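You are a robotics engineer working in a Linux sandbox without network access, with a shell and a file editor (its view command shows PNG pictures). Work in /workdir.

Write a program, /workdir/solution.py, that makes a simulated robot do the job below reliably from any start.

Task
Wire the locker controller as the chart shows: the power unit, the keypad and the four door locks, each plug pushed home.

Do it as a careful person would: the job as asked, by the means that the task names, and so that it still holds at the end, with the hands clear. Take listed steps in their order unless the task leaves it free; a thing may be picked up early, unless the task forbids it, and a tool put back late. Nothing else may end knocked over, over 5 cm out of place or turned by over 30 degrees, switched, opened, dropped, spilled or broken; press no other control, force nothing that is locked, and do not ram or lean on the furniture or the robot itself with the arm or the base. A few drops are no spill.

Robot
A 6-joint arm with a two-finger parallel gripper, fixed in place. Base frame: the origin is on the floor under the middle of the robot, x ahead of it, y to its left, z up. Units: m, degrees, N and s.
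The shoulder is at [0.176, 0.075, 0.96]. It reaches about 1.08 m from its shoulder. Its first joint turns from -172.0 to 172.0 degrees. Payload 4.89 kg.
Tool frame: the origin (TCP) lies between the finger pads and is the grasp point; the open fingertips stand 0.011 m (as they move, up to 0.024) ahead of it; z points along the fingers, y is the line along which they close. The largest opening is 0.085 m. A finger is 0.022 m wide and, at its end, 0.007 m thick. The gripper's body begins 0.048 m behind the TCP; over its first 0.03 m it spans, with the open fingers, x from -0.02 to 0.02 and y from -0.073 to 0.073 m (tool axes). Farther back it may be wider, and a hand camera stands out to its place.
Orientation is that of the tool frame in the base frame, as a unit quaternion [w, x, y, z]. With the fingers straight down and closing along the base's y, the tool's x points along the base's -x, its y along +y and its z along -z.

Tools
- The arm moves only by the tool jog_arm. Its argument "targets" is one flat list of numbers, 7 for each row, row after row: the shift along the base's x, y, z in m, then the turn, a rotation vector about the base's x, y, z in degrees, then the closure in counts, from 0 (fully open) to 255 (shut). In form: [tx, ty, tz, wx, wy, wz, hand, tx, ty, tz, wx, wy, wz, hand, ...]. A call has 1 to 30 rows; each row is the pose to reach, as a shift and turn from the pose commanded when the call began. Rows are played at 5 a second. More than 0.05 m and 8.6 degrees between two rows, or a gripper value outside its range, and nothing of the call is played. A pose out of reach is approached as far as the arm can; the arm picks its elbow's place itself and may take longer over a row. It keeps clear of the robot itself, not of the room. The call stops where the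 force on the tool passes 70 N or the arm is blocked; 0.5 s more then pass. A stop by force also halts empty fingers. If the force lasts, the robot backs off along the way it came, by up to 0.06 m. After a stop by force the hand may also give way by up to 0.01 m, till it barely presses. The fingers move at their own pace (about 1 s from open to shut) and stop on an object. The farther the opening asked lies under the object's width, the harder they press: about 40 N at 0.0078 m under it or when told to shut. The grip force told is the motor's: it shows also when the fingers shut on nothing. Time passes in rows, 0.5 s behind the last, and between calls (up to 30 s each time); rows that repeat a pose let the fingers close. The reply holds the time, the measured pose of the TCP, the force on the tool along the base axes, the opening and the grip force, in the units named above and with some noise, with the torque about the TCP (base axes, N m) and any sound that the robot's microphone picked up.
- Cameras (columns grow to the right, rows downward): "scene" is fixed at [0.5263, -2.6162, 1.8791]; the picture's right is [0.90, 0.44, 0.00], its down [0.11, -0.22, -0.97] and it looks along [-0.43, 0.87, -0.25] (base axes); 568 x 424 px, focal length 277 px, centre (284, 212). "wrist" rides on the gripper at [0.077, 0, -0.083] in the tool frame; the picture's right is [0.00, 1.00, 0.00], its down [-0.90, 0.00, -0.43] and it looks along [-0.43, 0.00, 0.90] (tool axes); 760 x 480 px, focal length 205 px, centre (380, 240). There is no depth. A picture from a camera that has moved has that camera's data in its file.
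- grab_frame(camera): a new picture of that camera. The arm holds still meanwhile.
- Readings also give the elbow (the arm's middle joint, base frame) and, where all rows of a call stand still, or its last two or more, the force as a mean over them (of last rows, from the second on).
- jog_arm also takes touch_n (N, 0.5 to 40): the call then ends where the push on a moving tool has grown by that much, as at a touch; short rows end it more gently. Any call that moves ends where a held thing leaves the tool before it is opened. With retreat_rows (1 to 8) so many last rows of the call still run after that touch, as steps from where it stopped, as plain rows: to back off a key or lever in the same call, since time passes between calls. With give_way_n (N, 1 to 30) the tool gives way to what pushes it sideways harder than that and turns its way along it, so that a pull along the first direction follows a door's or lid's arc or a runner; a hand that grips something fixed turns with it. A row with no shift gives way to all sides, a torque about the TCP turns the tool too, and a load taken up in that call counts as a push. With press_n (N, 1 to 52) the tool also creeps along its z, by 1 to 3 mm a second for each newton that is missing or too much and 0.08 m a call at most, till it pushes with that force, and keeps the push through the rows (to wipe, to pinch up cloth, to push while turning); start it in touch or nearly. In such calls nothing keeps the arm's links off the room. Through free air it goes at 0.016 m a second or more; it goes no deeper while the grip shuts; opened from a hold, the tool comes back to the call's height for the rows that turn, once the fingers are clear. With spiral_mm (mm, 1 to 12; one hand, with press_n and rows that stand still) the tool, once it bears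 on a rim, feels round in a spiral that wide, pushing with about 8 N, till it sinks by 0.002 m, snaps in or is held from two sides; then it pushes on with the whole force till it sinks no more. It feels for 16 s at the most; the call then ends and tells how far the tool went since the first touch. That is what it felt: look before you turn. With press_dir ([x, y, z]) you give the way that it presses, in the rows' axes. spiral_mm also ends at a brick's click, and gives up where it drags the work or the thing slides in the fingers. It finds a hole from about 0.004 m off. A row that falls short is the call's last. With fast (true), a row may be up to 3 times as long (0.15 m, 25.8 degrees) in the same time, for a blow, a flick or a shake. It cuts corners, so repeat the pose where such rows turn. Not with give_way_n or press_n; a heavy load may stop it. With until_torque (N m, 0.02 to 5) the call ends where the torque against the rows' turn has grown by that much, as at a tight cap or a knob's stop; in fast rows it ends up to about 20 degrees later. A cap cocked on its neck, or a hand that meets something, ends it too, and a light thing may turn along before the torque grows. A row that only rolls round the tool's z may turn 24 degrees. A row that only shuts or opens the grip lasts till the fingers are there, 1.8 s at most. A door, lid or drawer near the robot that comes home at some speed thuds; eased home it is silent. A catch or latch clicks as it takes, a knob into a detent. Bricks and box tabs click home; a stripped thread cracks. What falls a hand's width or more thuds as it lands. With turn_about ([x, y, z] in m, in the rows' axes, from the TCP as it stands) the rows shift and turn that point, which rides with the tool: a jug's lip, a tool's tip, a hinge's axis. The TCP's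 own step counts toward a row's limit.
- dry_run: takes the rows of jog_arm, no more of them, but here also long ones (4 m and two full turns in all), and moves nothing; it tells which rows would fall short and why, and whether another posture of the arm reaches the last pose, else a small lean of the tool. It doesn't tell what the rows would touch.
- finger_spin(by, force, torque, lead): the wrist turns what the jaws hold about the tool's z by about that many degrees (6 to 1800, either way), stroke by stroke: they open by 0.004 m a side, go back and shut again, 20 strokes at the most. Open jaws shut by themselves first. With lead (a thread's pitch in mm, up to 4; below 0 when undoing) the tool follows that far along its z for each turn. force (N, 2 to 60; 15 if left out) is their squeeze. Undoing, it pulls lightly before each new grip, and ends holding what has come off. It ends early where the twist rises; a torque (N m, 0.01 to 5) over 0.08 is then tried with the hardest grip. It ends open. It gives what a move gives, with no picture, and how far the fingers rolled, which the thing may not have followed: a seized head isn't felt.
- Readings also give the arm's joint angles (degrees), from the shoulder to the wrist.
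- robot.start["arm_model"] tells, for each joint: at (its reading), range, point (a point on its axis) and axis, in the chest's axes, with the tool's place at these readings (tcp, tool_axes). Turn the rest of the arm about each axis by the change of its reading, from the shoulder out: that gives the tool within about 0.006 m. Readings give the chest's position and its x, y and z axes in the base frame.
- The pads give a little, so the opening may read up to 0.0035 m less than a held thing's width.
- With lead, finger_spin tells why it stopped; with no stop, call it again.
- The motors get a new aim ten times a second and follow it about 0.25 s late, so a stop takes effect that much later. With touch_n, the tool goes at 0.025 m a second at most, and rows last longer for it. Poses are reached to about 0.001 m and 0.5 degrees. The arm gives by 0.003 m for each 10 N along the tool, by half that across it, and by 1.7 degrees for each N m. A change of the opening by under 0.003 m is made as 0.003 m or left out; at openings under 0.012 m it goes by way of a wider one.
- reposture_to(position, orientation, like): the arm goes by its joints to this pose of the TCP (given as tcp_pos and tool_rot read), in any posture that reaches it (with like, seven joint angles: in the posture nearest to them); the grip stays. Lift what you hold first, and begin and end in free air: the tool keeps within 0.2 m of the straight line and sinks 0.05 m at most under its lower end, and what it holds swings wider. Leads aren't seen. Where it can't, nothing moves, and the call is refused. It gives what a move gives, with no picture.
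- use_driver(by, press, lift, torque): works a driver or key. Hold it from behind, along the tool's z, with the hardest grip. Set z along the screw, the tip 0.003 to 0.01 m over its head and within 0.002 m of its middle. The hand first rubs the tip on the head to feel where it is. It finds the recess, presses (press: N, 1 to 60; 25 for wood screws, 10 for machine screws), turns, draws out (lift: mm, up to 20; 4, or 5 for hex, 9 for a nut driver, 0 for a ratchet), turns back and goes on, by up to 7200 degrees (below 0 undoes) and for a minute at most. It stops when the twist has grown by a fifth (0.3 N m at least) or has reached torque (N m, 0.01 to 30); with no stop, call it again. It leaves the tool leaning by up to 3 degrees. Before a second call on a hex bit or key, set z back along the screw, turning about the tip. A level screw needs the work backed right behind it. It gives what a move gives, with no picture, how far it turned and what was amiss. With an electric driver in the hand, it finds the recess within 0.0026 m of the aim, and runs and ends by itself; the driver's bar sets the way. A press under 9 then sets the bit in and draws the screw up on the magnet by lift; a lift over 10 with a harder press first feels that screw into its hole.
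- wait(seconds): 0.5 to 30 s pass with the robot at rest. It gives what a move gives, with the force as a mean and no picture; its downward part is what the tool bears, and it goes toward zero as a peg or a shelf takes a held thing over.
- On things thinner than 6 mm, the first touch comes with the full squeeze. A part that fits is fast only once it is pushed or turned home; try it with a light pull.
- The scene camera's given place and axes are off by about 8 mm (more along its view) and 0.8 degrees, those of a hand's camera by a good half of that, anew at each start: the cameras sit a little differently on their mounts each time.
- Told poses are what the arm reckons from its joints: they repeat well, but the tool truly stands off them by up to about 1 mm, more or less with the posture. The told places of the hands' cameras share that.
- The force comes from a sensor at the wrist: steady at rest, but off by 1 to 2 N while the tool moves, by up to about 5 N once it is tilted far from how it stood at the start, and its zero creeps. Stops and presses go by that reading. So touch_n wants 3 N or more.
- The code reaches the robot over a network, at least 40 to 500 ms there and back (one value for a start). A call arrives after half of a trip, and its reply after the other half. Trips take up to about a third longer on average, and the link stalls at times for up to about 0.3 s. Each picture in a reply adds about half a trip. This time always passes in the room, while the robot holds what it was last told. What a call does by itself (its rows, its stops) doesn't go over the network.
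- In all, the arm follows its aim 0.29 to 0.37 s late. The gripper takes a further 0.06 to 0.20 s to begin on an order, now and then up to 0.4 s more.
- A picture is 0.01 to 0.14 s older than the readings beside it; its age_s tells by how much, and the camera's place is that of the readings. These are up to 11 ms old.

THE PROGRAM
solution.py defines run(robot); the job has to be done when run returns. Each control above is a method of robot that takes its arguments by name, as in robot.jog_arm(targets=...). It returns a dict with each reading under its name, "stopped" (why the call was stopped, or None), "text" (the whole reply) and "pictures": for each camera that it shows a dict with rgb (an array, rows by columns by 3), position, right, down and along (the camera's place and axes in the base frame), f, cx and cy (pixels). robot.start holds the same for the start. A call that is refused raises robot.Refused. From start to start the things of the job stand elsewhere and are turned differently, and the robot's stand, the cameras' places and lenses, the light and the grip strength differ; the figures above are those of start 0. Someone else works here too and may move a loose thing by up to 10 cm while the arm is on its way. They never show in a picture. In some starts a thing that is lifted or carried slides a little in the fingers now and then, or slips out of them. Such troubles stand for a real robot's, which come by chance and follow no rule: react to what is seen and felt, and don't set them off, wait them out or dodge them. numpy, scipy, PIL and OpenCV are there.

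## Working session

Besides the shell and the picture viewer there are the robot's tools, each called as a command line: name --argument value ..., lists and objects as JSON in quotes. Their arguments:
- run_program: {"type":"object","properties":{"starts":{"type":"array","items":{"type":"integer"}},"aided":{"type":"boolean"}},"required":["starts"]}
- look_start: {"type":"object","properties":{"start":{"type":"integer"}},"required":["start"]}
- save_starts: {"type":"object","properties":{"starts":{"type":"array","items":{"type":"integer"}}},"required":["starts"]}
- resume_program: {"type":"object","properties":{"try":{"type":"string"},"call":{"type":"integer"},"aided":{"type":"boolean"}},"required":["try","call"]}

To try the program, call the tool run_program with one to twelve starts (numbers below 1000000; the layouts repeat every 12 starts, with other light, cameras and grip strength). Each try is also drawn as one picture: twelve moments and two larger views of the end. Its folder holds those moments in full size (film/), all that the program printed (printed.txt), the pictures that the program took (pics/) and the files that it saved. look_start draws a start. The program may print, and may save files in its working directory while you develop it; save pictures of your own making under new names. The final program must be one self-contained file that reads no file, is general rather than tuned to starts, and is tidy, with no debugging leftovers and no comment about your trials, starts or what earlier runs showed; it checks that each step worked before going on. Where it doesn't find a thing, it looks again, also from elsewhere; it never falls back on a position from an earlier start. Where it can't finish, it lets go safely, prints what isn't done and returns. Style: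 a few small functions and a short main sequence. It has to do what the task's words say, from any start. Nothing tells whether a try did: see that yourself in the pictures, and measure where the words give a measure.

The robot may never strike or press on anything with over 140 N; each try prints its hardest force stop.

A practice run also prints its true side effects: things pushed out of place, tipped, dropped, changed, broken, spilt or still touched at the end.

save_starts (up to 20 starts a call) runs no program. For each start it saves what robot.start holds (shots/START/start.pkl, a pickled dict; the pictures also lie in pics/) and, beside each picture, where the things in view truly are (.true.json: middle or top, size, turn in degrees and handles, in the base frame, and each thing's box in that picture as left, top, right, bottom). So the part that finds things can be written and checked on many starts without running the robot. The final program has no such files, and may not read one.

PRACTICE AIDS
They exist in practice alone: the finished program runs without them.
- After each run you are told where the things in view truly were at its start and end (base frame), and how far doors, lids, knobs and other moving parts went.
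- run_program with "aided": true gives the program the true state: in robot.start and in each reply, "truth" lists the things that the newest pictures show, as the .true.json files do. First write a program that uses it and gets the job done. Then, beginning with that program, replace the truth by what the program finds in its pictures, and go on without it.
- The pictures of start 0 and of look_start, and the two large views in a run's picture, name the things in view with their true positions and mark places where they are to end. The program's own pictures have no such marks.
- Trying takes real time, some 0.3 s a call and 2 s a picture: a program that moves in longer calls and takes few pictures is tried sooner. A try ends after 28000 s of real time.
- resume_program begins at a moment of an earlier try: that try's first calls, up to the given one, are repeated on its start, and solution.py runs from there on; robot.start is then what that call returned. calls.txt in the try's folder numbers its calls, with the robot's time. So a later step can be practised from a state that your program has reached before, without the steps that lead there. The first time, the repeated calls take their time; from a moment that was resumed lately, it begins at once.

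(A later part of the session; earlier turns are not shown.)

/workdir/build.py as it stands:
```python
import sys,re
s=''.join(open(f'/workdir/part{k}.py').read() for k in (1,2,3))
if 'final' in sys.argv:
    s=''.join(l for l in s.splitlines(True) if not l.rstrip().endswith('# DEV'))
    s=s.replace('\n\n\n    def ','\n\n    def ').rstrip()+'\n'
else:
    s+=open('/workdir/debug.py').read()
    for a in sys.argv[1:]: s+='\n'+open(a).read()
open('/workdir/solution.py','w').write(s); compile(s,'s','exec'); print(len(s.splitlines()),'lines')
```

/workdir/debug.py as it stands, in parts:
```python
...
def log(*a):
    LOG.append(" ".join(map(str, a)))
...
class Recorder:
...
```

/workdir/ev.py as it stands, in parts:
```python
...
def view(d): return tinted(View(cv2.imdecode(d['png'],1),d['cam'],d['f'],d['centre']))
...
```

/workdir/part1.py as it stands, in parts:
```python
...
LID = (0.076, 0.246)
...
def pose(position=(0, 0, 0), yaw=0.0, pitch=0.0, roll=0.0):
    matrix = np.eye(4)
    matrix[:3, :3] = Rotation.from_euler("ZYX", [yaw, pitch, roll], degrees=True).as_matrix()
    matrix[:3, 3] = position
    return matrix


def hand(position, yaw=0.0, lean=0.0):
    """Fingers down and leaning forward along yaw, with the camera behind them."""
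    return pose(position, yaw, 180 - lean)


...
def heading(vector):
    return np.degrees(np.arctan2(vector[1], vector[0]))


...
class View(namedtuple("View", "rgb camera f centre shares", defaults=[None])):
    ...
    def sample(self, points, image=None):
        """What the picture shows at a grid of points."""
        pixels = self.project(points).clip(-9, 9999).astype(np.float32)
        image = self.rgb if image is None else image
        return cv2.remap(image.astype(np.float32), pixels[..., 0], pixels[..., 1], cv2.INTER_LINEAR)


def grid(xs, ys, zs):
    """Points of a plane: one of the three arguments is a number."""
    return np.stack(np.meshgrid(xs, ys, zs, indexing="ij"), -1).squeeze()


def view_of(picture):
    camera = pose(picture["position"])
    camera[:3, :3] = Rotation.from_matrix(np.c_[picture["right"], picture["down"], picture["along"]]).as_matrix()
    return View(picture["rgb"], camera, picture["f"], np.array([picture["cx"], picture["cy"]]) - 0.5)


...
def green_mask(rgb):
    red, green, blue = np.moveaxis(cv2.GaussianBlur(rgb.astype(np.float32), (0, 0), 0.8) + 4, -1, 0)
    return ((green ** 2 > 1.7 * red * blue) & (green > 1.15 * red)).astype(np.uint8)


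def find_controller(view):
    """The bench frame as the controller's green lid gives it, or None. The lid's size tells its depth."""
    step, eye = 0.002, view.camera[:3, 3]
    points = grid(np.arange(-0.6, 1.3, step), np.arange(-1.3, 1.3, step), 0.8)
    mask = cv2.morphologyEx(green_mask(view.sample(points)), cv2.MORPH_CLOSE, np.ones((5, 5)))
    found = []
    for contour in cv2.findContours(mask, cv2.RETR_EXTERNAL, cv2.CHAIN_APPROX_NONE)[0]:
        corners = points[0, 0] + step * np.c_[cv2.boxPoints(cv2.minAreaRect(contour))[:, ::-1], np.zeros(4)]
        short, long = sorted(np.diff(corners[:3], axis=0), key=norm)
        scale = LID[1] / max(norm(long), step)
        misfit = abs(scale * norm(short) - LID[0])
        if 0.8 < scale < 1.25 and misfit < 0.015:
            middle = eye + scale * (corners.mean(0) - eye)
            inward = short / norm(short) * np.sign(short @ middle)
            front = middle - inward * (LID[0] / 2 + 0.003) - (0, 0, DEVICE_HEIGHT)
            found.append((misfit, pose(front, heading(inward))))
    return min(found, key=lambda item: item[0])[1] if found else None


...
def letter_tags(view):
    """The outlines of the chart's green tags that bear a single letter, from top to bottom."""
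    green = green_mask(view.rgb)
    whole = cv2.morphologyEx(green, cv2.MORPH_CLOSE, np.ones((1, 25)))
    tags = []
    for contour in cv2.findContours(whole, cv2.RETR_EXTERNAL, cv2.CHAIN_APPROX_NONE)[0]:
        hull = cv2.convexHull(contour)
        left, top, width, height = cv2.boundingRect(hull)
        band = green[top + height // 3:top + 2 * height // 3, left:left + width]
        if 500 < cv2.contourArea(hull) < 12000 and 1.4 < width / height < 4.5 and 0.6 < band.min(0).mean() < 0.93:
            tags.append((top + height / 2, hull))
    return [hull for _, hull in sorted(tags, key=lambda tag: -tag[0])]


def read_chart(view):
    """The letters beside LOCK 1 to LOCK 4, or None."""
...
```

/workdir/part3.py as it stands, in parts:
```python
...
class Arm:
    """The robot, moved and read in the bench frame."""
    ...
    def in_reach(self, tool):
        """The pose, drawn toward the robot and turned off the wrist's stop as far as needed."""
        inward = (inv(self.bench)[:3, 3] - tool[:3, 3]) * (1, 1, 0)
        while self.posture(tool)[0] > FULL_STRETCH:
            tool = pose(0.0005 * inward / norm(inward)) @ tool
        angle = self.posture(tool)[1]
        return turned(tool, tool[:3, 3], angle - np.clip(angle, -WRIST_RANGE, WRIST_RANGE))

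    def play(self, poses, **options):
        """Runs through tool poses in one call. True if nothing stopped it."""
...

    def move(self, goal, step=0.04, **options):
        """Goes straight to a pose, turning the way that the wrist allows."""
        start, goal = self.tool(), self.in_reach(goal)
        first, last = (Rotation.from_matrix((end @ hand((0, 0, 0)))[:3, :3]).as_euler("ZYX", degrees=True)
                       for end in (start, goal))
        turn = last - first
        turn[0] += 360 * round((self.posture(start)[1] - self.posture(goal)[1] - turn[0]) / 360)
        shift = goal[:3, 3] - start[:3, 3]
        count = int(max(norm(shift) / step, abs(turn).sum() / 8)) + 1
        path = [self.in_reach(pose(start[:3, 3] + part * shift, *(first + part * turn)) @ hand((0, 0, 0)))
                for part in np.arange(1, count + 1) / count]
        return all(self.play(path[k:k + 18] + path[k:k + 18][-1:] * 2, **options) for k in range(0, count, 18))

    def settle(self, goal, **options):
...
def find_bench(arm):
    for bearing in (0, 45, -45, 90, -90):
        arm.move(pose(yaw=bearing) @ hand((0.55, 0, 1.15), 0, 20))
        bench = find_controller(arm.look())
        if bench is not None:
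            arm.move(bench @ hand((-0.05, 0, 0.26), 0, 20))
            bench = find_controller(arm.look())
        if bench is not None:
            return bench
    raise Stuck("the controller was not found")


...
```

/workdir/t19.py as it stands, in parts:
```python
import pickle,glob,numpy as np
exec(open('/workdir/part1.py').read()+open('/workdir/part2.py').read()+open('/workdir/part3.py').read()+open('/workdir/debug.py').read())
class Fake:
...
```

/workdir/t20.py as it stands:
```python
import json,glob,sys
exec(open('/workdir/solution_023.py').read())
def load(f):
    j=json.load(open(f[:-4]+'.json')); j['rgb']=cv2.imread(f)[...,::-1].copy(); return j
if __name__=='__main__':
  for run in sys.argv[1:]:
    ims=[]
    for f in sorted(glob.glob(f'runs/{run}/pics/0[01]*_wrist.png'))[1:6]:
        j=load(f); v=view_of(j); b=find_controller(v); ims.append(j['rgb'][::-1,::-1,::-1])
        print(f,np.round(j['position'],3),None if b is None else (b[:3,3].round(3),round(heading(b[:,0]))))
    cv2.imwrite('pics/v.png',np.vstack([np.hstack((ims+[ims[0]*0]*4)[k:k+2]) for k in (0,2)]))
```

```bash
cd /workdir && cat > t22.py <<'EOF'
exec(open('t20.py').read().split("if __name__")[0])
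def cam(f):
    rgb=cv2.imread(f)[...,::-1].astype(np.float32); L=np.log(cv2.GaussianBlur(rgb,(0,0),0.8)+4)
    g=rgb.mean(-1)
    grey=(abs(L[...,0]-L[...,2])<0.35)&(g>60)
    hp=g-cv2.GaussianBlur(g,(0,0),1.0)
    e=np.hypot(cv2.Sobel(g,5,1,0),cv2.Sobel(g,5,0,1)); gb=cv2.GaussianBlur(g,(0,0),1.5); eb=np.hypot(cv2.Sobel(gb,5,1,0),cv2.Sobel(gb,5,0,1))
    k=eb>np.percentile(eb,99.3)
    return np.median((2*L[...,1]-L[...,0]-L[...,2])[grey]),np.median((L[...,0]-L[...,2])[grey]),np.median(g[g>35]),np.median(abs(hp))*1.48,np.percentile(e[k]/eb[k],75)
rows={}
for d in glob.glob('runs/0[12][2823]_start*'):
    if d[5:8] in ('012','018','022','023'): rows[int(d.split('start')[1])]=cam(d+'/pics/000_wrist.png')
for d in glob.glob('shots/*'):
    rows[int(d[6:])]=cam(d+'/pics/000_wrist.png')
K=np.array(sorted(rows)); A=np.array([rows[k] for k in K])
print(len(K))
for i,n in enumerate(['green','red-blue','bright','noise','sharp']):
    o=np.argsort(A[:,i]); print(n,'median %.2f'%np.median(A[:,i]),'low',[(int(K[j]),round(float(A[j,i]),2)) for j in o[:6]],'high',[(int(K[j]),round(float(A[j,i]),2)) for j in o[-6:]])
print(np.round(rows[56],2))
EOF
python3 t22.py
```

```text
80
green median 0.02 low [(56, -0.11), (19, -0.04), (1017, -0.03), (55, -0.03), (2, -0.02), (37, -0.02)] high [(30, 0.05), (1002, 0.05), (39, 0.06), (1004, 0.07), (32, 0.08), (38, 0.08)]
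red-blue median 0.01 low [(22, -0.13), (37, -0.11), (55, -0.1), (1, -0.08), (1018, -0.08), (30, -0.08)] high [(3, 0.12), (42, 0.14), (1003, 0.15), (48, 0.15), (38, 0.16), (0, 0.16)]
bright median 131.33 low [(45, 83.33), (34, 96.33), (44, 96.33), (27, 98.67), (10, 103.33), (18, 103.67)] high [(39, 164.67), (12, 166.0), (48, 175.33), (1002, 176.0), (7, 176.33), (55, 180.67)]
noise median 1.14 low [(13, 0.56), (1007, 0.65), (1008, 0.66), (1015, 0.67), (1003, 0.68), (51, 0.69)] high [(36, 1.75), (46, 1.78), (8, 1.86), (14, 1.99), (20, 2.11), (1013, 2.14)]
sharp median 2.07 low [(13, 1.64), (1000, 1.65), (40, 1.65), (5, 1.68), (39, 1.72), (1017, 1.75)] high [(10, 2.4), (46, 2.41), (23, 2.48), (1015, 2.48), (1013, 2.53), (50, 2.61)]
[-1.1000e-01 -6.0000e-02  1.3367e+02  8.2000e-01  1.7800e+00]
```

```bash
cd /workdir && cat > x4.py <<'EOF'
def run(robot):
    rec = Recorder(robot); arm = Arm(rec)
    jog = rec.jog_arm
    def spy(**k):
        print("rows", len(k["targets"]) // 7, np.round(k["targets"][:6], 3)); r = jog(**k); print(r["stopped"], "|", r["text"][:420]); return r
    rec.jog_arm = spy
    try: arm.move(pose(yaw=90) @ hand((0.55, 0, 1.15), 0, 20))
    except robot.Refused as e: print(e)
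EOF
python3 build.py x4.py
```

```text
1025 lines
```

resume_program --try "023_start56" --call 7 --aided true

```text
start 56: the program ran to its end; ended at 15 s after 2 calls; force stops 0; side effects: none; picture: runs/025_start56/film.png
truly, at the start (base frame, m): black lead middle [0.819, -0.229, 0.743]; black plug middle [0.942, -0.089, 0.747], turned -42.0 degrees; black plug middle [0.694, -0.366, 0.747], turned 138.0 degrees; white lead middle [0.411, -0.606, 0.743]; white plug middle [0.568, -0.508, 0.747], turned -58.0 degrees; red lead middle [0.72, -0.298, 0.743]; red plug middle [0.592, -0.435, 0.747], turned 138.0 degrees; yellow lead middle [0.734, -0.114, 0.743]; yellow plug middle [0.871, 0.014, 0.747], turned -47.0 degrees; yellow plug middle [0.596, -0.24, 0.747], turned 133.0 degrees; green lead middle [0.39, -0.474, 0.744]; green plug middle [0.477, -0.307, 0.747], turned -25.0 degrees; blue lead middle [0.373, -0.436, 0.743]; blue plug middle [0.538, -0.347, 0.747], turned -60.0 degrees
truly, at the end (base frame, m): black lead middle [0.819, -0.229, 0.743]; black plug middle [0.694, -0.366, 0.747], turned 138.0 degrees; white lead middle [0.411, -0.606, 0.743]; white plug middle [0.568, -0.508, 0.747], turned -58.0 degrees; white plug middle [0.253, -0.702, 0.747], turned 122.0 degrees; red lead middle [0.72, -0.298, 0.743]; red plug middle [0.846, -0.158, 0.747], turned -42.0 degrees; red plug middle [0.592, -0.435, 0.747], turned 138.0 degrees; yellow lead middle [0.734, -0.114, 0.743]; yellow plug middle [0.596, -0.24, 0.747], turned 133.0 degrees; green lead middle [0.39, -0.474, 0.744]; green plug middle [0.477, -0.307, 0.747], turned -25.0 degrees; green plug middle [0.272, -0.617, 0.747], turned 133.0 degrees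; blue lead middle [0.373, -0.436, 0.743]; blue plug middle [0.538, -0.347, 0.747], turned -60.0 degrees; blue plug middle [0.211, -0.531, 0.747], turned 120.0 degrees
rows 20 [-0.015  0.036 -0.    -0.013 -0.007  5.186]
None | clock: 15.0
tcp_pos: [0.2575, -0.0686, 1.1499]
tool_rot: [0.174, -0.008, 0.985, 0.001]
contact_force: [0.5, 0.2, -0.1]
torque: [-0.05, 0.12, -0.03]
opening: 0.0
finger_force: 24.2
joint angles: [-116.5, -65.1, 0.0, 114.5, 40.0, 72.4, -118.9]
elbow: [0.2378, 0.342, 1.1391]
out of reach, approached as far as the arm can: row 9 (row 9: the arm can't take that pose from this posture; short by 0.006 m and 1.0 degrees)
joi
rows 10 [-1.5300e-01  3.6600e-01  0.0000e+00  1.0000e-02  1.6400e-01  5.2776e+01]
row 1 steps farther than a row can; nothing moved
```

```bash
cd /workdir && cp part1.py part1_v5.py && cp part3.py part3_v6.py && python3 - <<'EOF'
def sub(path, pairs):
    s = open(path).read()
    for a, b in pairs:
        assert s.count(a) == 1, a
        s = s.replace(a, b)
    open(path, 'w').write(s)
sub('part1.py', [
('''    red, green, blue = np.moveaxis(cv2.GaussianBlur(rgb.astype(np.float32), (0, 0), 0.8) + 4, -1, 0)
    return ((green ** 2 > 1.7 * red * blue) & (green > 1.15 * red)).astype(np.uint8)
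''', '''    """The pixels that are green against the picture's own colour cast."""
    red, green, blue = np.moveaxis(np.log(cv2.GaussianBlur(rgb.astype(np.float32), (0, 0), 0.8) + 4), -1, 0)
    greenness = 2 * green - red - blue
    return ((greenness > np.median(greenness) + 0.5) & (green > red + 0.14)).astype(np.uint8)
'''),
('''    mask = cv2.morphologyEx(green_mask(view.sample(points)), cv2.MORPH_CLOSE, np.ones((5, 5)))
    found = []
    for contour in cv2.findContours(mask, cv2.RETR_EXTERNAL, cv2.CHAIN_APPROX_NONE)[0]:
''', '''    green = (view.sample(points, green_mask(view.rgb)) > 0.5).astype(np.uint8)
    found = []
    for contour in outlines(green, (5, 5)) + outlines(green, (15, 15)):
'''),
('''def find_controller(view):''', '''def outlines(mask, gap):
    """The outlines of a mask's patches, joined across gaps of this many rows and columns."""
    joined = cv2.morphologyEx(mask, cv2.MORPH_CLOSE, np.ones(gap))
    return cv2.findContours(joined, cv2.RETR_EXTERNAL, cv2.CHAIN_APPROX_NONE)[0]


def find_controller(view):'''),
('''    whole = cv2.morphologyEx(green, cv2.MORPH_CLOSE, np.ones((1, 25)))
    tags = []
    for contour in cv2.findContours(whole, cv2.RETR_EXTERNAL, cv2.CHAIN_APPROX_NONE)[0]:
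''', '''    tags = []
    for contour in outlines(green, (1, 25)):
'''),
])
sub('part3.py', [
('''    def move(self, goal, step=0.04, **options):
        """Goes straight to a pose, turning the way that the wrist allows."""
''', '''    def path(self, goal, step):
        """Poses on the straight way to goal, turning the way that the wrist allows."""
'''),
('''        path = [self.in_reach(pose(start[:3, 3] + part * shift, *(first + part * turn)) @ hand((0, 0, 0)))
                for part in np.arange(1, count + 1) / count]
        return all(self.play(path[k:k + 18] + path[k:k + 18][-1:] * 2, **options) for k in range(0, count, 18))
''', '''        return [self.in_reach(pose(start[:3, 3] + part * shift, *(first + part * turn)) @ hand((0, 0, 0)))
                for part in np.arange(1, count + 1) / count]

    def move(self, goal, step=0.04, **options):
        """Goes to a pose, in several calls if it is far. True if nothing stopped it."""
        for _ in range(6):
            path = self.path(goal, step)
            if not self.play(path[:18] + path[:18][-1:] * 2, **options):
                return False
            if len(path) <= 18:
                return True
        return False
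'''),
('''    for bearing in (0, 45, -45, 90, -90):
        arm.move(pose(yaw=bearing) @ hand((0.55, 0, 1.15), 0, 20))
''', '''    for bearing, height in ((0, 1.15), (45, 1.15), (10, 1.05), (-45, 1.15), (-25, 1.05), (30, 1.05)):
        arm.move(pose(yaw=bearing) @ hand((0.55, 0, height), 0, 20))
'''),
])
EOF
python3 build.py final && cat > t23.py <<'EOF'
import json,glob,sys,os
exec(open('/workdir/solution.py').read())
def load(f):
    j=json.load(open(f[:-4]+'.json')); j['rgb']=cv2.imread(f)[...,::-1].copy(); return j
rng=np.random.default_rng(int(sys.argv[1]))
def spoil(rgb,k):
    if k==0: return rgb
    x=rgb.astype(np.float32)*np.exp(rng.normal(0,0.05,3)+rng.normal(0,0.15)).astype(np.float32)
    x=cv2.GaussianBlur(x,(0,0),rng.uniform(0.2,0.9))+rng.normal(0,rng.uniform(0,3),x.shape)
    return x.clip(0,255).astype(np.uint8)
tot=Counter(); worst=np.zeros((2,2))
for d in sorted(glob.glob('runs/0[12][2823]_start*')):
    if d[5:8] not in ('012','018','022','023') or int(d.split('start')[1])%2!=int(sys.argv[1])%2: continue
    F=sorted(glob.glob(d+'/pics/0[01]*_wrist.png'))[1:5]
    if d.endswith('56'): F=[F[0],F[2]]
    J=[load(f) for f in F]; ref=find_controller(view_of(J[1]))
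    for k in range(5):
        for i in (0,1):
            b=find_controller(view_of(dict(J[i],rgb=spoil(J[i]['rgb'],k))))
            tot['lid',i,k>0,b is not None]+=1
            if b is not None: e=inv(ref)@b; worst[i]=np.maximum(worst[i],(norm(e[:3,3]),abs(heading(e[:,0]))))
            else: print(d,i,k,'no lid')
        for j in J[2:]:
            r=read_chart(view_of(dict(j,rgb=spoil(j['rgb'],k)))); tot['chart',k>0,''.join(r or '-')]+=1
            if r!=list('BDAC'): print(d,k,r)
print(sorted(tot.items())); print(worst.round(3))
EOF
(OMP_NUM_THREADS=1 python3 t23.py 0 > o1.txt 2>&1 & OMP_NUM_THREADS=1 python3 t23.py 1 > o2.txt 2>&1; wait); cat o1.txt o2.txt; OMP_NUM_THREADS=1 python3 t19.py | tail -4
```

```text
965 lines
runs/022_start36 3 None
[(('chart', False, 'BDAC'), 46), (('chart', True, '-'), 1), (('chart', True, 'BDAC'), 183), (('lid', 0, False, True), 24), (('lid', 0, True, True), 96), (('lid', 1, False, True), 24), (('lid', 1, True, True), 96)]
[[  0.236 106.074]
 [  0.274 112.751]]
runs/022_start39 1 None
runs/022_start39 2 None
runs/023_start53 3 None
[(('chart', False, 'BDAC'), 48), (('chart', True, '-'), 3), (('chart', True, 'BDAC'), 189), (('lid', 0, False, True), 24), (('lid', 0, True, True), 96), (('lid', 1, False, True), 24), (('lid', 1, True, True), 96)]
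[[0.011 1.524]
 [0.006 0.796]]
32 [ 0.63 -0.49  0.74] -45 0 [0.04  7.992] 
33 [0.77 0.13 0.74] 45 0 [0.04  7.983] 
34 [0.77 0.2  0.74] 45 0 [0.04  7.939] 
35 [0.74 0.24 0.74] 45 0 [0.04  7.989] 
```

```bash
cd /workdir && cat > t24.py <<'EOF'
exec(open('t23.py').read().split('tot=')[0])
def cands(view):
    step, eye = 0.002, view.camera[:3, 3]
    points = grid(np.arange(-0.6, 1.3, step), np.arange(-1.3, 1.3, step), 0.8)
    green = (view.sample(points, green_mask(view.rgb)) > 0.5).astype(np.uint8)
    for gap in (5,15):
      for contour in outlines(green,(gap,gap)):
        corners = points[0, 0] + step * np.c_[cv2.boxPoints(cv2.minAreaRect(contour))[:, ::-1], np.zeros(4)]
        short, long = sorted(np.diff(corners[:3], axis=0), key=norm)
        scale = LID[1] / max(norm(long), step)
        misfit = abs(scale * norm(short) - LID[0])
        if 0.8 < scale < 1.25 and misfit < 0.015:
            middle = eye + scale * (corners.mean(0) - eye)
            fill=cv2.contourArea(contour)*step**2/norm(short)/norm(long)
            yield gap,middle,scale,misfit,fill,abs(short/norm(short)@middle)/norm(middle[:2])
good=[];bad=[]
for d in sorted(glob.glob('runs/0[12][2823]_start*')):
    if d[5:8] not in ('012','018','022','023') or int(d.split('start')[1])%2!=int(sys.argv[1])%2: continue
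    F=sorted(glob.glob(d+'/pics/0[01]*_wrist.png'))[1:5]
    if d.endswith('56'): F=[F[0],F[2]]
    J=[load(f) for f in F]; ref=min(cands(view_of(J[1])),key=lambda c:norm(c[1][:2]))[1]
    for k in range(5):
        for i in (0,1):
            for c in cands(view_of(dict(J[i],rgb=spoil(J[i]['rgb'],k)))):
                if norm(c[1]-ref)>0.03: print(d,i,k,c[0],c[1].round(2),np.round(c[2:],3))
                else: good.append((c[0],*c[2:]))
G=np.array(good)
for g in (5,15): print(g,(G[:,0]==g).sum(),np.percentile(G[G[:,0]==g,1:],[0,5,50,100],axis=0).round(3).T.tolist())
EOF
(OMP_NUM_THREADS=1 python3 t24.py 0 > o1.txt 2>&1 & OMP_NUM_THREADS=1 python3 t24.py 1 > o2.txt 2>&1; wait); cat o1.txt o2.txt | cut -c1-200 | tail -40
```

```text
runs/022_start38 1 1 15 [1.12 0.25 0.82] [0.902 0.008 0.608 0.094]
runs/022_start38 0 2 15 [1.05 0.21 0.88] [0.81  0.001 0.448 0.301]
runs/022_start38 1 2 15 [1.12 0.25 0.82] [0.902 0.008 0.608 0.094]
runs/022_start38 1 3 15 [1.12 0.25 0.83] [0.9   0.01  0.687 0.088]
runs/022_start38 1 4 15 [1.12 0.25 0.82] [0.902 0.008 0.62  0.094]
runs/022_start44 1 0 5 [ 0.87 -1.29  0.76] [1.157 0.009 0.764 0.2  ]
runs/022_start44 1 1 5 [ 0.87 -1.3   0.76] [1.162 0.007 0.772 0.216]
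runs/022_start44 1 2 5 [ 0.87 -1.3   0.76] [1.163 0.009 0.77  0.2  ]
runs/022_start44 1 3 5 [ 0.87 -1.3   0.76] [1.165 0.009 0.749 0.222]
runs/022_start44 1 4 5 [ 0.87 -1.29  0.76] [1.157 0.011 0.746 0.201]
runs/023_start50 0 0 15 [1.05 0.21 0.88] [0.808 0.005 0.663 0.311]
runs/023_start50 1 0 15 [1.1  0.24 0.85] [0.821 0.009 0.665 0.241]
runs/023_start50 0 1 15 [1.11 0.25 0.83] [0.917 0.009 0.542 0.168]
runs/023_start50 1 1 15 [1.1  0.24 0.85] [0.824 0.007 0.673 0.226]
runs/023_start50 0 2 15 [1.1  0.24 0.84] [0.909 0.01  0.545 0.168]
runs/023_start50 1 2 15 [1.12 0.25 0.83] [0.897 0.01  0.713 0.087]
runs/023_start50 0 3 15 [1.05 0.22 0.87] [0.817 0.004 0.503 0.297]
runs/023_start50 1 3 15 [1.1  0.24 0.85] [0.824 0.008 0.665 0.222]
runs/023_start50 0 4 15 [1.05 0.22 0.87] [0.816 0.005 0.631 0.31 ]
runs/023_start50 1 4 15 [1.1  0.24 0.85] [0.824 0.007 0.642 0.226]
runs/023_start56 0 0 15 [ 0.63 -0.76  0.79] [1.026 0.003 0.39  0.333]
runs/023_start56 0 3 15 [ 0.66 -0.78  0.78] [1.051 0.007 0.381 0.137]
runs/023_start56 0 4 15 [ 0.63 -0.76  0.79] [1.023 0.003 0.388 0.334]
runs/023_start58 1 2 15 [0.98 0.32 0.8 ] [1.016 0.009 0.441 0.279]
5 235 [[0.985, 0.993, 1.029, 1.067], [0.0, 0.0, 0.001, 0.006], [0.664, 0.705, 0.811, 0.982], [0.845, 0.852, 0.881, 0.995]]
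15 207 [[0.984, 0.992, 1.028, 1.067], [0.0, 0.0, 0.002, 0.015], [0.728, 0.765, 0.849, 0.982], [0.845, 0.851, 0.893, 0.996]]
runs/012_start13 1 0 15 [1.1  0.17 0.82] [0.924 0.012 0.566 0.156]
runs/012_start13 1 1 15 [1.11 0.17 0.82] [0.94  0.013 0.522 0.156]
runs/012_start13 1 2 15 [1.1  0.17 0.82] [0.924 0.012 0.567 0.156]
runs/012_start13 1 3 15 [1.11 0.17 0.82] [0.94  0.013 0.518 0.156]
runs/012_start13 1 4 15 [1.1  0.17 0.82] [0.924 0.012 0.565 0.156]
runs/012_start15 1 1 15 [1.04 0.41 0.79] [1.042 0.014 0.446 0.316]
runs/012_start21 0 1 15 [1.01 0.23 0.88] [0.809 0.011 0.611 0.193]
runs/018_start31 0 0 15 [1.06 0.25 0.86] [0.847 0.014 0.618 0.166]
runs/018_start33 0 0 15 [1.02 0.23 0.86] [0.846 0.011 0.62  0.241]
runs/022_start39 1 3 15 [1.37 0.83 0.75] [1.209 0.009 0.526 0.319]
runs/023_start49 0 1 15 [1.13 0.19 0.83] [0.917 0.01  0.707 0.203]
runs/023_start49 0 4 15 [1.13 0.19 0.83] [0.921 0.01  0.567 0.23 ]
5 239 [[0.994, 1.0, 1.029, 1.094], [0.0, 0.0, 0.002, 0.006], [0.638, 0.691, 0.81, 0.986], [0.831, 0.835, 0.891, 0.914]]
15 192 [[0.994, 1.0, 1.029, 1.094], [0.0, 0.0, 0.002, 0.006], [0.785, 0.809, 0.848, 0.969], [0.831, 0.835, 0.888, 0.91]]
```

```bash
cd /workdir && python3 - <<'EOF'
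s=open('part1.py').read()
a=s[s.index("        if 0.8 < scale < 1.25 and misfit"):s.index("            front = middle - inward")]
b='''        middle = eye + scale * (corners.mean(0) - eye)
        faces_robot = abs(short @ middle) > 0.6 * norm(short) * norm(middle[:2])
        if 0.8 < scale < 1.25 and misfit < 0.015 and faces_robot:
            inward = short / norm(short) * np.sign(short @ middle)
'''
open('part1.py','w').write(s.replace(a,b))
EOF
python3 build.py final; (OMP_NUM_THREADS=1 python3 t23.py 0 > o1.txt 2>&1 & OMP_NUM_THREADS=1 python3 t23.py 1 > o2.txt 2>&1; wait); cat o1.txt o2.txt
```

```text
966 lines
runs/022_start36 3 None
[(('chart', False, 'BDAC'), 46), (('chart', True, '-'), 1), (('chart', True, 'BDAC'), 183), (('lid', 0, False, True), 24), (('lid', 0, True, True), 96), (('lid', 1, False, True), 24), (('lid', 1, True, True), 96)]
[[0.011 1.548]
 [0.004 0.735]]
runs/022_start39 1 None
runs/022_start39 2 None
runs/023_start53 3 None
[(('chart', False, 'BDAC'), 48), (('chart', True, '-'), 3), (('chart', True, 'BDAC'), 189), (('lid', 0, False, True), 24), (('lid', 0, True, True), 96), (('lid', 1, False, True), 24), (('lid', 1, True, True), 96)]
[[0.011 1.524]
 [0.006 0.796]]
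```

save_starts --starts '[1020,1021,1022,1023,1024,1025,1026,1027,1028,1029,1030,1031,1032,1033,1034,1035,1036,1037,1038,1039]'

```text
shots/1020: start.pkl, pics/000_scene.true.json, pics/000_wrist.true.json
shots/1021: start.pkl, pics/000_scene.true.json, pics/000_wrist.true.json
shots/1022: start.pkl, pics/000_scene.true.json, pics/000_wrist.true.json
shots/1023: start.pkl, pics/000_scene.true.json, pics/000_wrist.true.json
shots/1024: start.pkl, pics/000_scene.true.json, pics/000_wrist.true.json
shots/1025: start.pkl, pics/000_scene.true.json, pics/000_wrist.true.json
shots/1026: start.pkl, pics/000_scene.true.json, pics/000_wrist.true.json
shots/1027: start.pkl, pics/000_scene.true.json, pics/000_wrist.true.json
shots/1028: start.pkl, pics/000_scene.true.json, pics/000_wrist.true.json
shots/1029: start.pkl, pics/000_scene.true.json, pics/000_wrist.true.json
shots/1030: start.pkl, pics/000_scene.true.json, pics/000_wrist.true.json
shots/1031: start.pkl, pics/000_scene.true.json, pics/000_wrist.true.json
shots/1032: start.pkl, pics/000_scene.true.json, pics/000_wrist.true.json
shots/1033: start.pkl, pics/000_scene.true.json, pics/000_wrist.true.json
shots/1034: start.pkl, pics/000_scene.true.json, pics/000_wrist.true.json
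shots/1035: start.pkl, pics/000_scene.true.json, pics/000_wrist.true.json
shots/1036: start.pkl, pics/000_scene.true.json, pics/000_wrist.true.json
shots/1037: start.pkl, pics/000_scene.true.json, pics/000_wrist.true.json
shots/1038: start.pkl, pics/000_scene.true.json, pics/000_wrist.true.json
shots/1039: start.pkl, pics/000_scene.true.json, pics/000_wrist.true.json
```

save_starts --starts '[1040,1041,1042,1043,1044,1045,1046,1047,1048,1049,1050,1051,1052,1053,1054,1055,1056,1057,1058,1059]'

```text
shots/1040: start.pkl, pics/000_scene.true.json, pics/000_wrist.true.json
shots/1041: start.pkl, pics/000_scene.true.json, pics/000_wrist.true.json
shots/1042: start.pkl, pics/000_scene.true.json, pics/000_wrist.true.json
shots/1043: start.pkl, pics/000_scene.true.json, pics/000_wrist.true.json
shots/1044: start.pkl, pics/000_scene.true.json, pics/000_wrist.true.json
shots/1045: start.pkl, pics/000_scene.true.json, pics/000_wrist.true.json
shots/1046: start.pkl, pics/000_scene.true.json, pics/000_wrist.true.json
shots/1047: start.pkl, pics/000_scene.true.json, pics/000_wrist.true.json
shots/1048: start.pkl, pics/000_scene.true.json, pics/000_wrist.true.json
shots/1049: start.pkl, pics/000_scene.true.json, pics/000_wrist.true.json
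shots/1050: start.pkl, pics/000_scene.true.json, pics/000_wrist.true.json
shots/1051: start.pkl, pics/000_scene.true.json, pics/000_wrist.true.json
shots/1052: start.pkl, pics/000_scene.true.json, pics/000_wrist.true.json
shots/1053: start.pkl, pics/000_scene.true.json, pics/000_wrist.true.json
shots/1054: start.pkl, pics/000_scene.true.json, pics/000_wrist.true.json
shots/1055: start.pkl, pics/000_scene.true.json, pics/000_wrist.true.json
shots/1056: start.pkl, pics/000_scene.true.json, pics/000_wrist.true.json
shots/1057: start.pkl, pics/000_scene.true.json, pics/000_wrist.true.json
shots/1058: start.pkl, pics/000_scene.true.json, pics/000_wrist.true.json
shots/1059: start.pkl, pics/000_scene.true.json, pics/000_wrist.true.json
```

save_starts --starts '[1060,1061,1062,1063,1064,1065,1066,1067,1068,1069,1070,1071,1072,1073,1074,1075,1076,1077,1078,1079]'

```text
shots/1060: start.pkl, pics/000_scene.true.json, pics/000_wrist.true.json
shots/1061: start.pkl, pics/000_scene.true.json, pics/000_wrist.true.json
shots/1062: start.pkl, pics/000_scene.true.json, pics/000_wrist.true.json
shots/1063: start.pkl, pics/000_scene.true.json, pics/000_wrist.true.json
shots/1064: start.pkl, pics/000_scene.true.json, pics/000_wrist.true.json
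shots/1065: start.pkl, pics/000_scene.true.json, pics/000_wrist.true.json
shots/1066: start.pkl, pics/000_scene.true.json, pics/000_wrist.true.json
shots/1067: start.pkl, pics/000_scene.true.json, pics/000_wrist.true.json
shots/1068: start.pkl, pics/000_scene.true.json, pics/000_wrist.true.json
shots/1069: start.pkl, pics/000_scene.true.json, pics/000_wrist.true.json
shots/1070: start.pkl, pics/000_scene.true.json, pics/000_wrist.true.json
shots/1071: start.pkl, pics/000_scene.true.json, pics/000_wrist.true.json
shots/1072: start.pkl, pics/000_scene.true.json, pics/000_wrist.true.json
shots/1073: start.pkl, pics/000_scene.true.json, pics/000_wrist.true.json
shots/1074: start.pkl, pics/000_scene.true.json, pics/000_wrist.true.json
shots/1075: start.pkl, pics/000_scene.true.json, pics/000_wrist.true.json
shots/1076: start.pkl, pics/000_scene.true.json, pics/000_wrist.true.json
shots/1077: start.pkl, pics/000_scene.true.json, pics/000_wrist.true.json
shots/1078: start.pkl, pics/000_scene.true.json, pics/000_wrist.true.json
shots/1079: start.pkl, pics/000_scene.true.json, pics/000_wrist.true.json
```

save_starts --starts '[1080,1081,1082,1083,1084,1085,1086,1087,1088,1089,1090,1091,1092,1093,1094,1095,1096,1097,1098,1099]'

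```text
shots/1080: start.pkl, pics/000_scene.true.json, pics/000_wrist.true.json
shots/1081: start.pkl, pics/000_scene.true.json, pics/000_wrist.true.json
shots/1082: start.pkl, pics/000_scene.true.json, pics/000_wrist.true.json
shots/1083: start.pkl, pics/000_scene.true.json, pics/000_wrist.true.json
shots/1084: start.pkl, pics/000_scene.true.json, pics/000_wrist.true.json
shots/1085: start.pkl, pics/000_scene.true.json, pics/000_wrist.true.json
shots/1086: start.pkl, pics/000_scene.true.json, pics/000_wrist.true.json
shots/1087: start.pkl, pics/000_scene.true.json, pics/000_wrist.true.json
shots/1088: start.pkl, pics/000_scene.true.json, pics/000_wrist.true.json
shots/1089: start.pkl, pics/000_scene.true.json, pics/000_wrist.true.json
shots/1090: start.pkl, pics/000_scene.true.json, pics/000_wrist.true.json
shots/1091: start.pkl, pics/000_scene.true.json, pics/000_wrist.true.json
shots/1092: start.pkl, pics/000_scene.true.json, pics/000_wrist.true.json
shots/1093: start.pkl, pics/000_scene.true.json, pics/000_wrist.true.json
shots/1094: start.pkl, pics/000_scene.true.json, pics/000_wrist.true.json
shots/1095: start.pkl, pics/000_scene.true.json, pics/000_wrist.true.json
shots/1096: start.pkl, pics/000_scene.true.json, pics/000_wrist.true.json
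shots/1097: start.pkl, pics/000_scene.true.json, pics/000_wrist.true.json
shots/1098: start.pkl, pics/000_scene.true.json, pics/000_wrist.true.json
shots/1099: start.pkl, pics/000_scene.true.json, pics/000_wrist.true.json
```

```bash
cd /workdir && python3 t22.py
```

```text
160
green median 0.02 low [(56, -0.11), (19, -0.04), (1017, -0.03), (55, -0.03), (1096, -0.02), (1037, -0.02)] high [(1066, 0.07), (1004, 0.07), (1059, 0.07), (32, 0.08), (1021, 0.08), (38, 0.08)]
red-blue median 0.01 low [(1065, -0.24), (1079, -0.14), (22, -0.13), (1086, -0.11), (37, -0.11), (55, -0.1)] high [(1097, 0.14), (1003, 0.15), (48, 0.15), (38, 0.16), (1089, 0.16), (0, 0.16)]
bright median 132.00 low [(45, 83.33), (1040, 88.33), (1065, 94.0), (34, 96.33), (44, 96.33), (1045, 97.33)] high [(1027, 169.33), (48, 175.33), (1002, 176.0), (7, 176.33), (55, 180.67), (1087, 190.67)]
noise median 1.10 low [(13, 0.56), (1066, 0.59), (1085, 0.63), (1086, 0.64), (1073, 0.64), (1088, 0.64)] high [(20, 2.11), (1092, 2.12), (1099, 2.12), (1033, 2.13), (1013, 2.14), (1049, 2.2)]
sharp median 2.11 low [(1024, 1.58), (1091, 1.63), (13, 1.64), (1000, 1.65), (40, 1.65), (1059, 1.65)] high [(1074, 2.48), (1013, 2.53), (1098, 2.56), (1038, 2.58), (50, 2.61), (1047, 2.64)]
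[-1.1000e-01 -6.0000e-02  1.3367e+02  8.2000e-01  1.7800e+00]
```

```bash
cd /workdir && python3 build.py
```

```text
1033 lines
```

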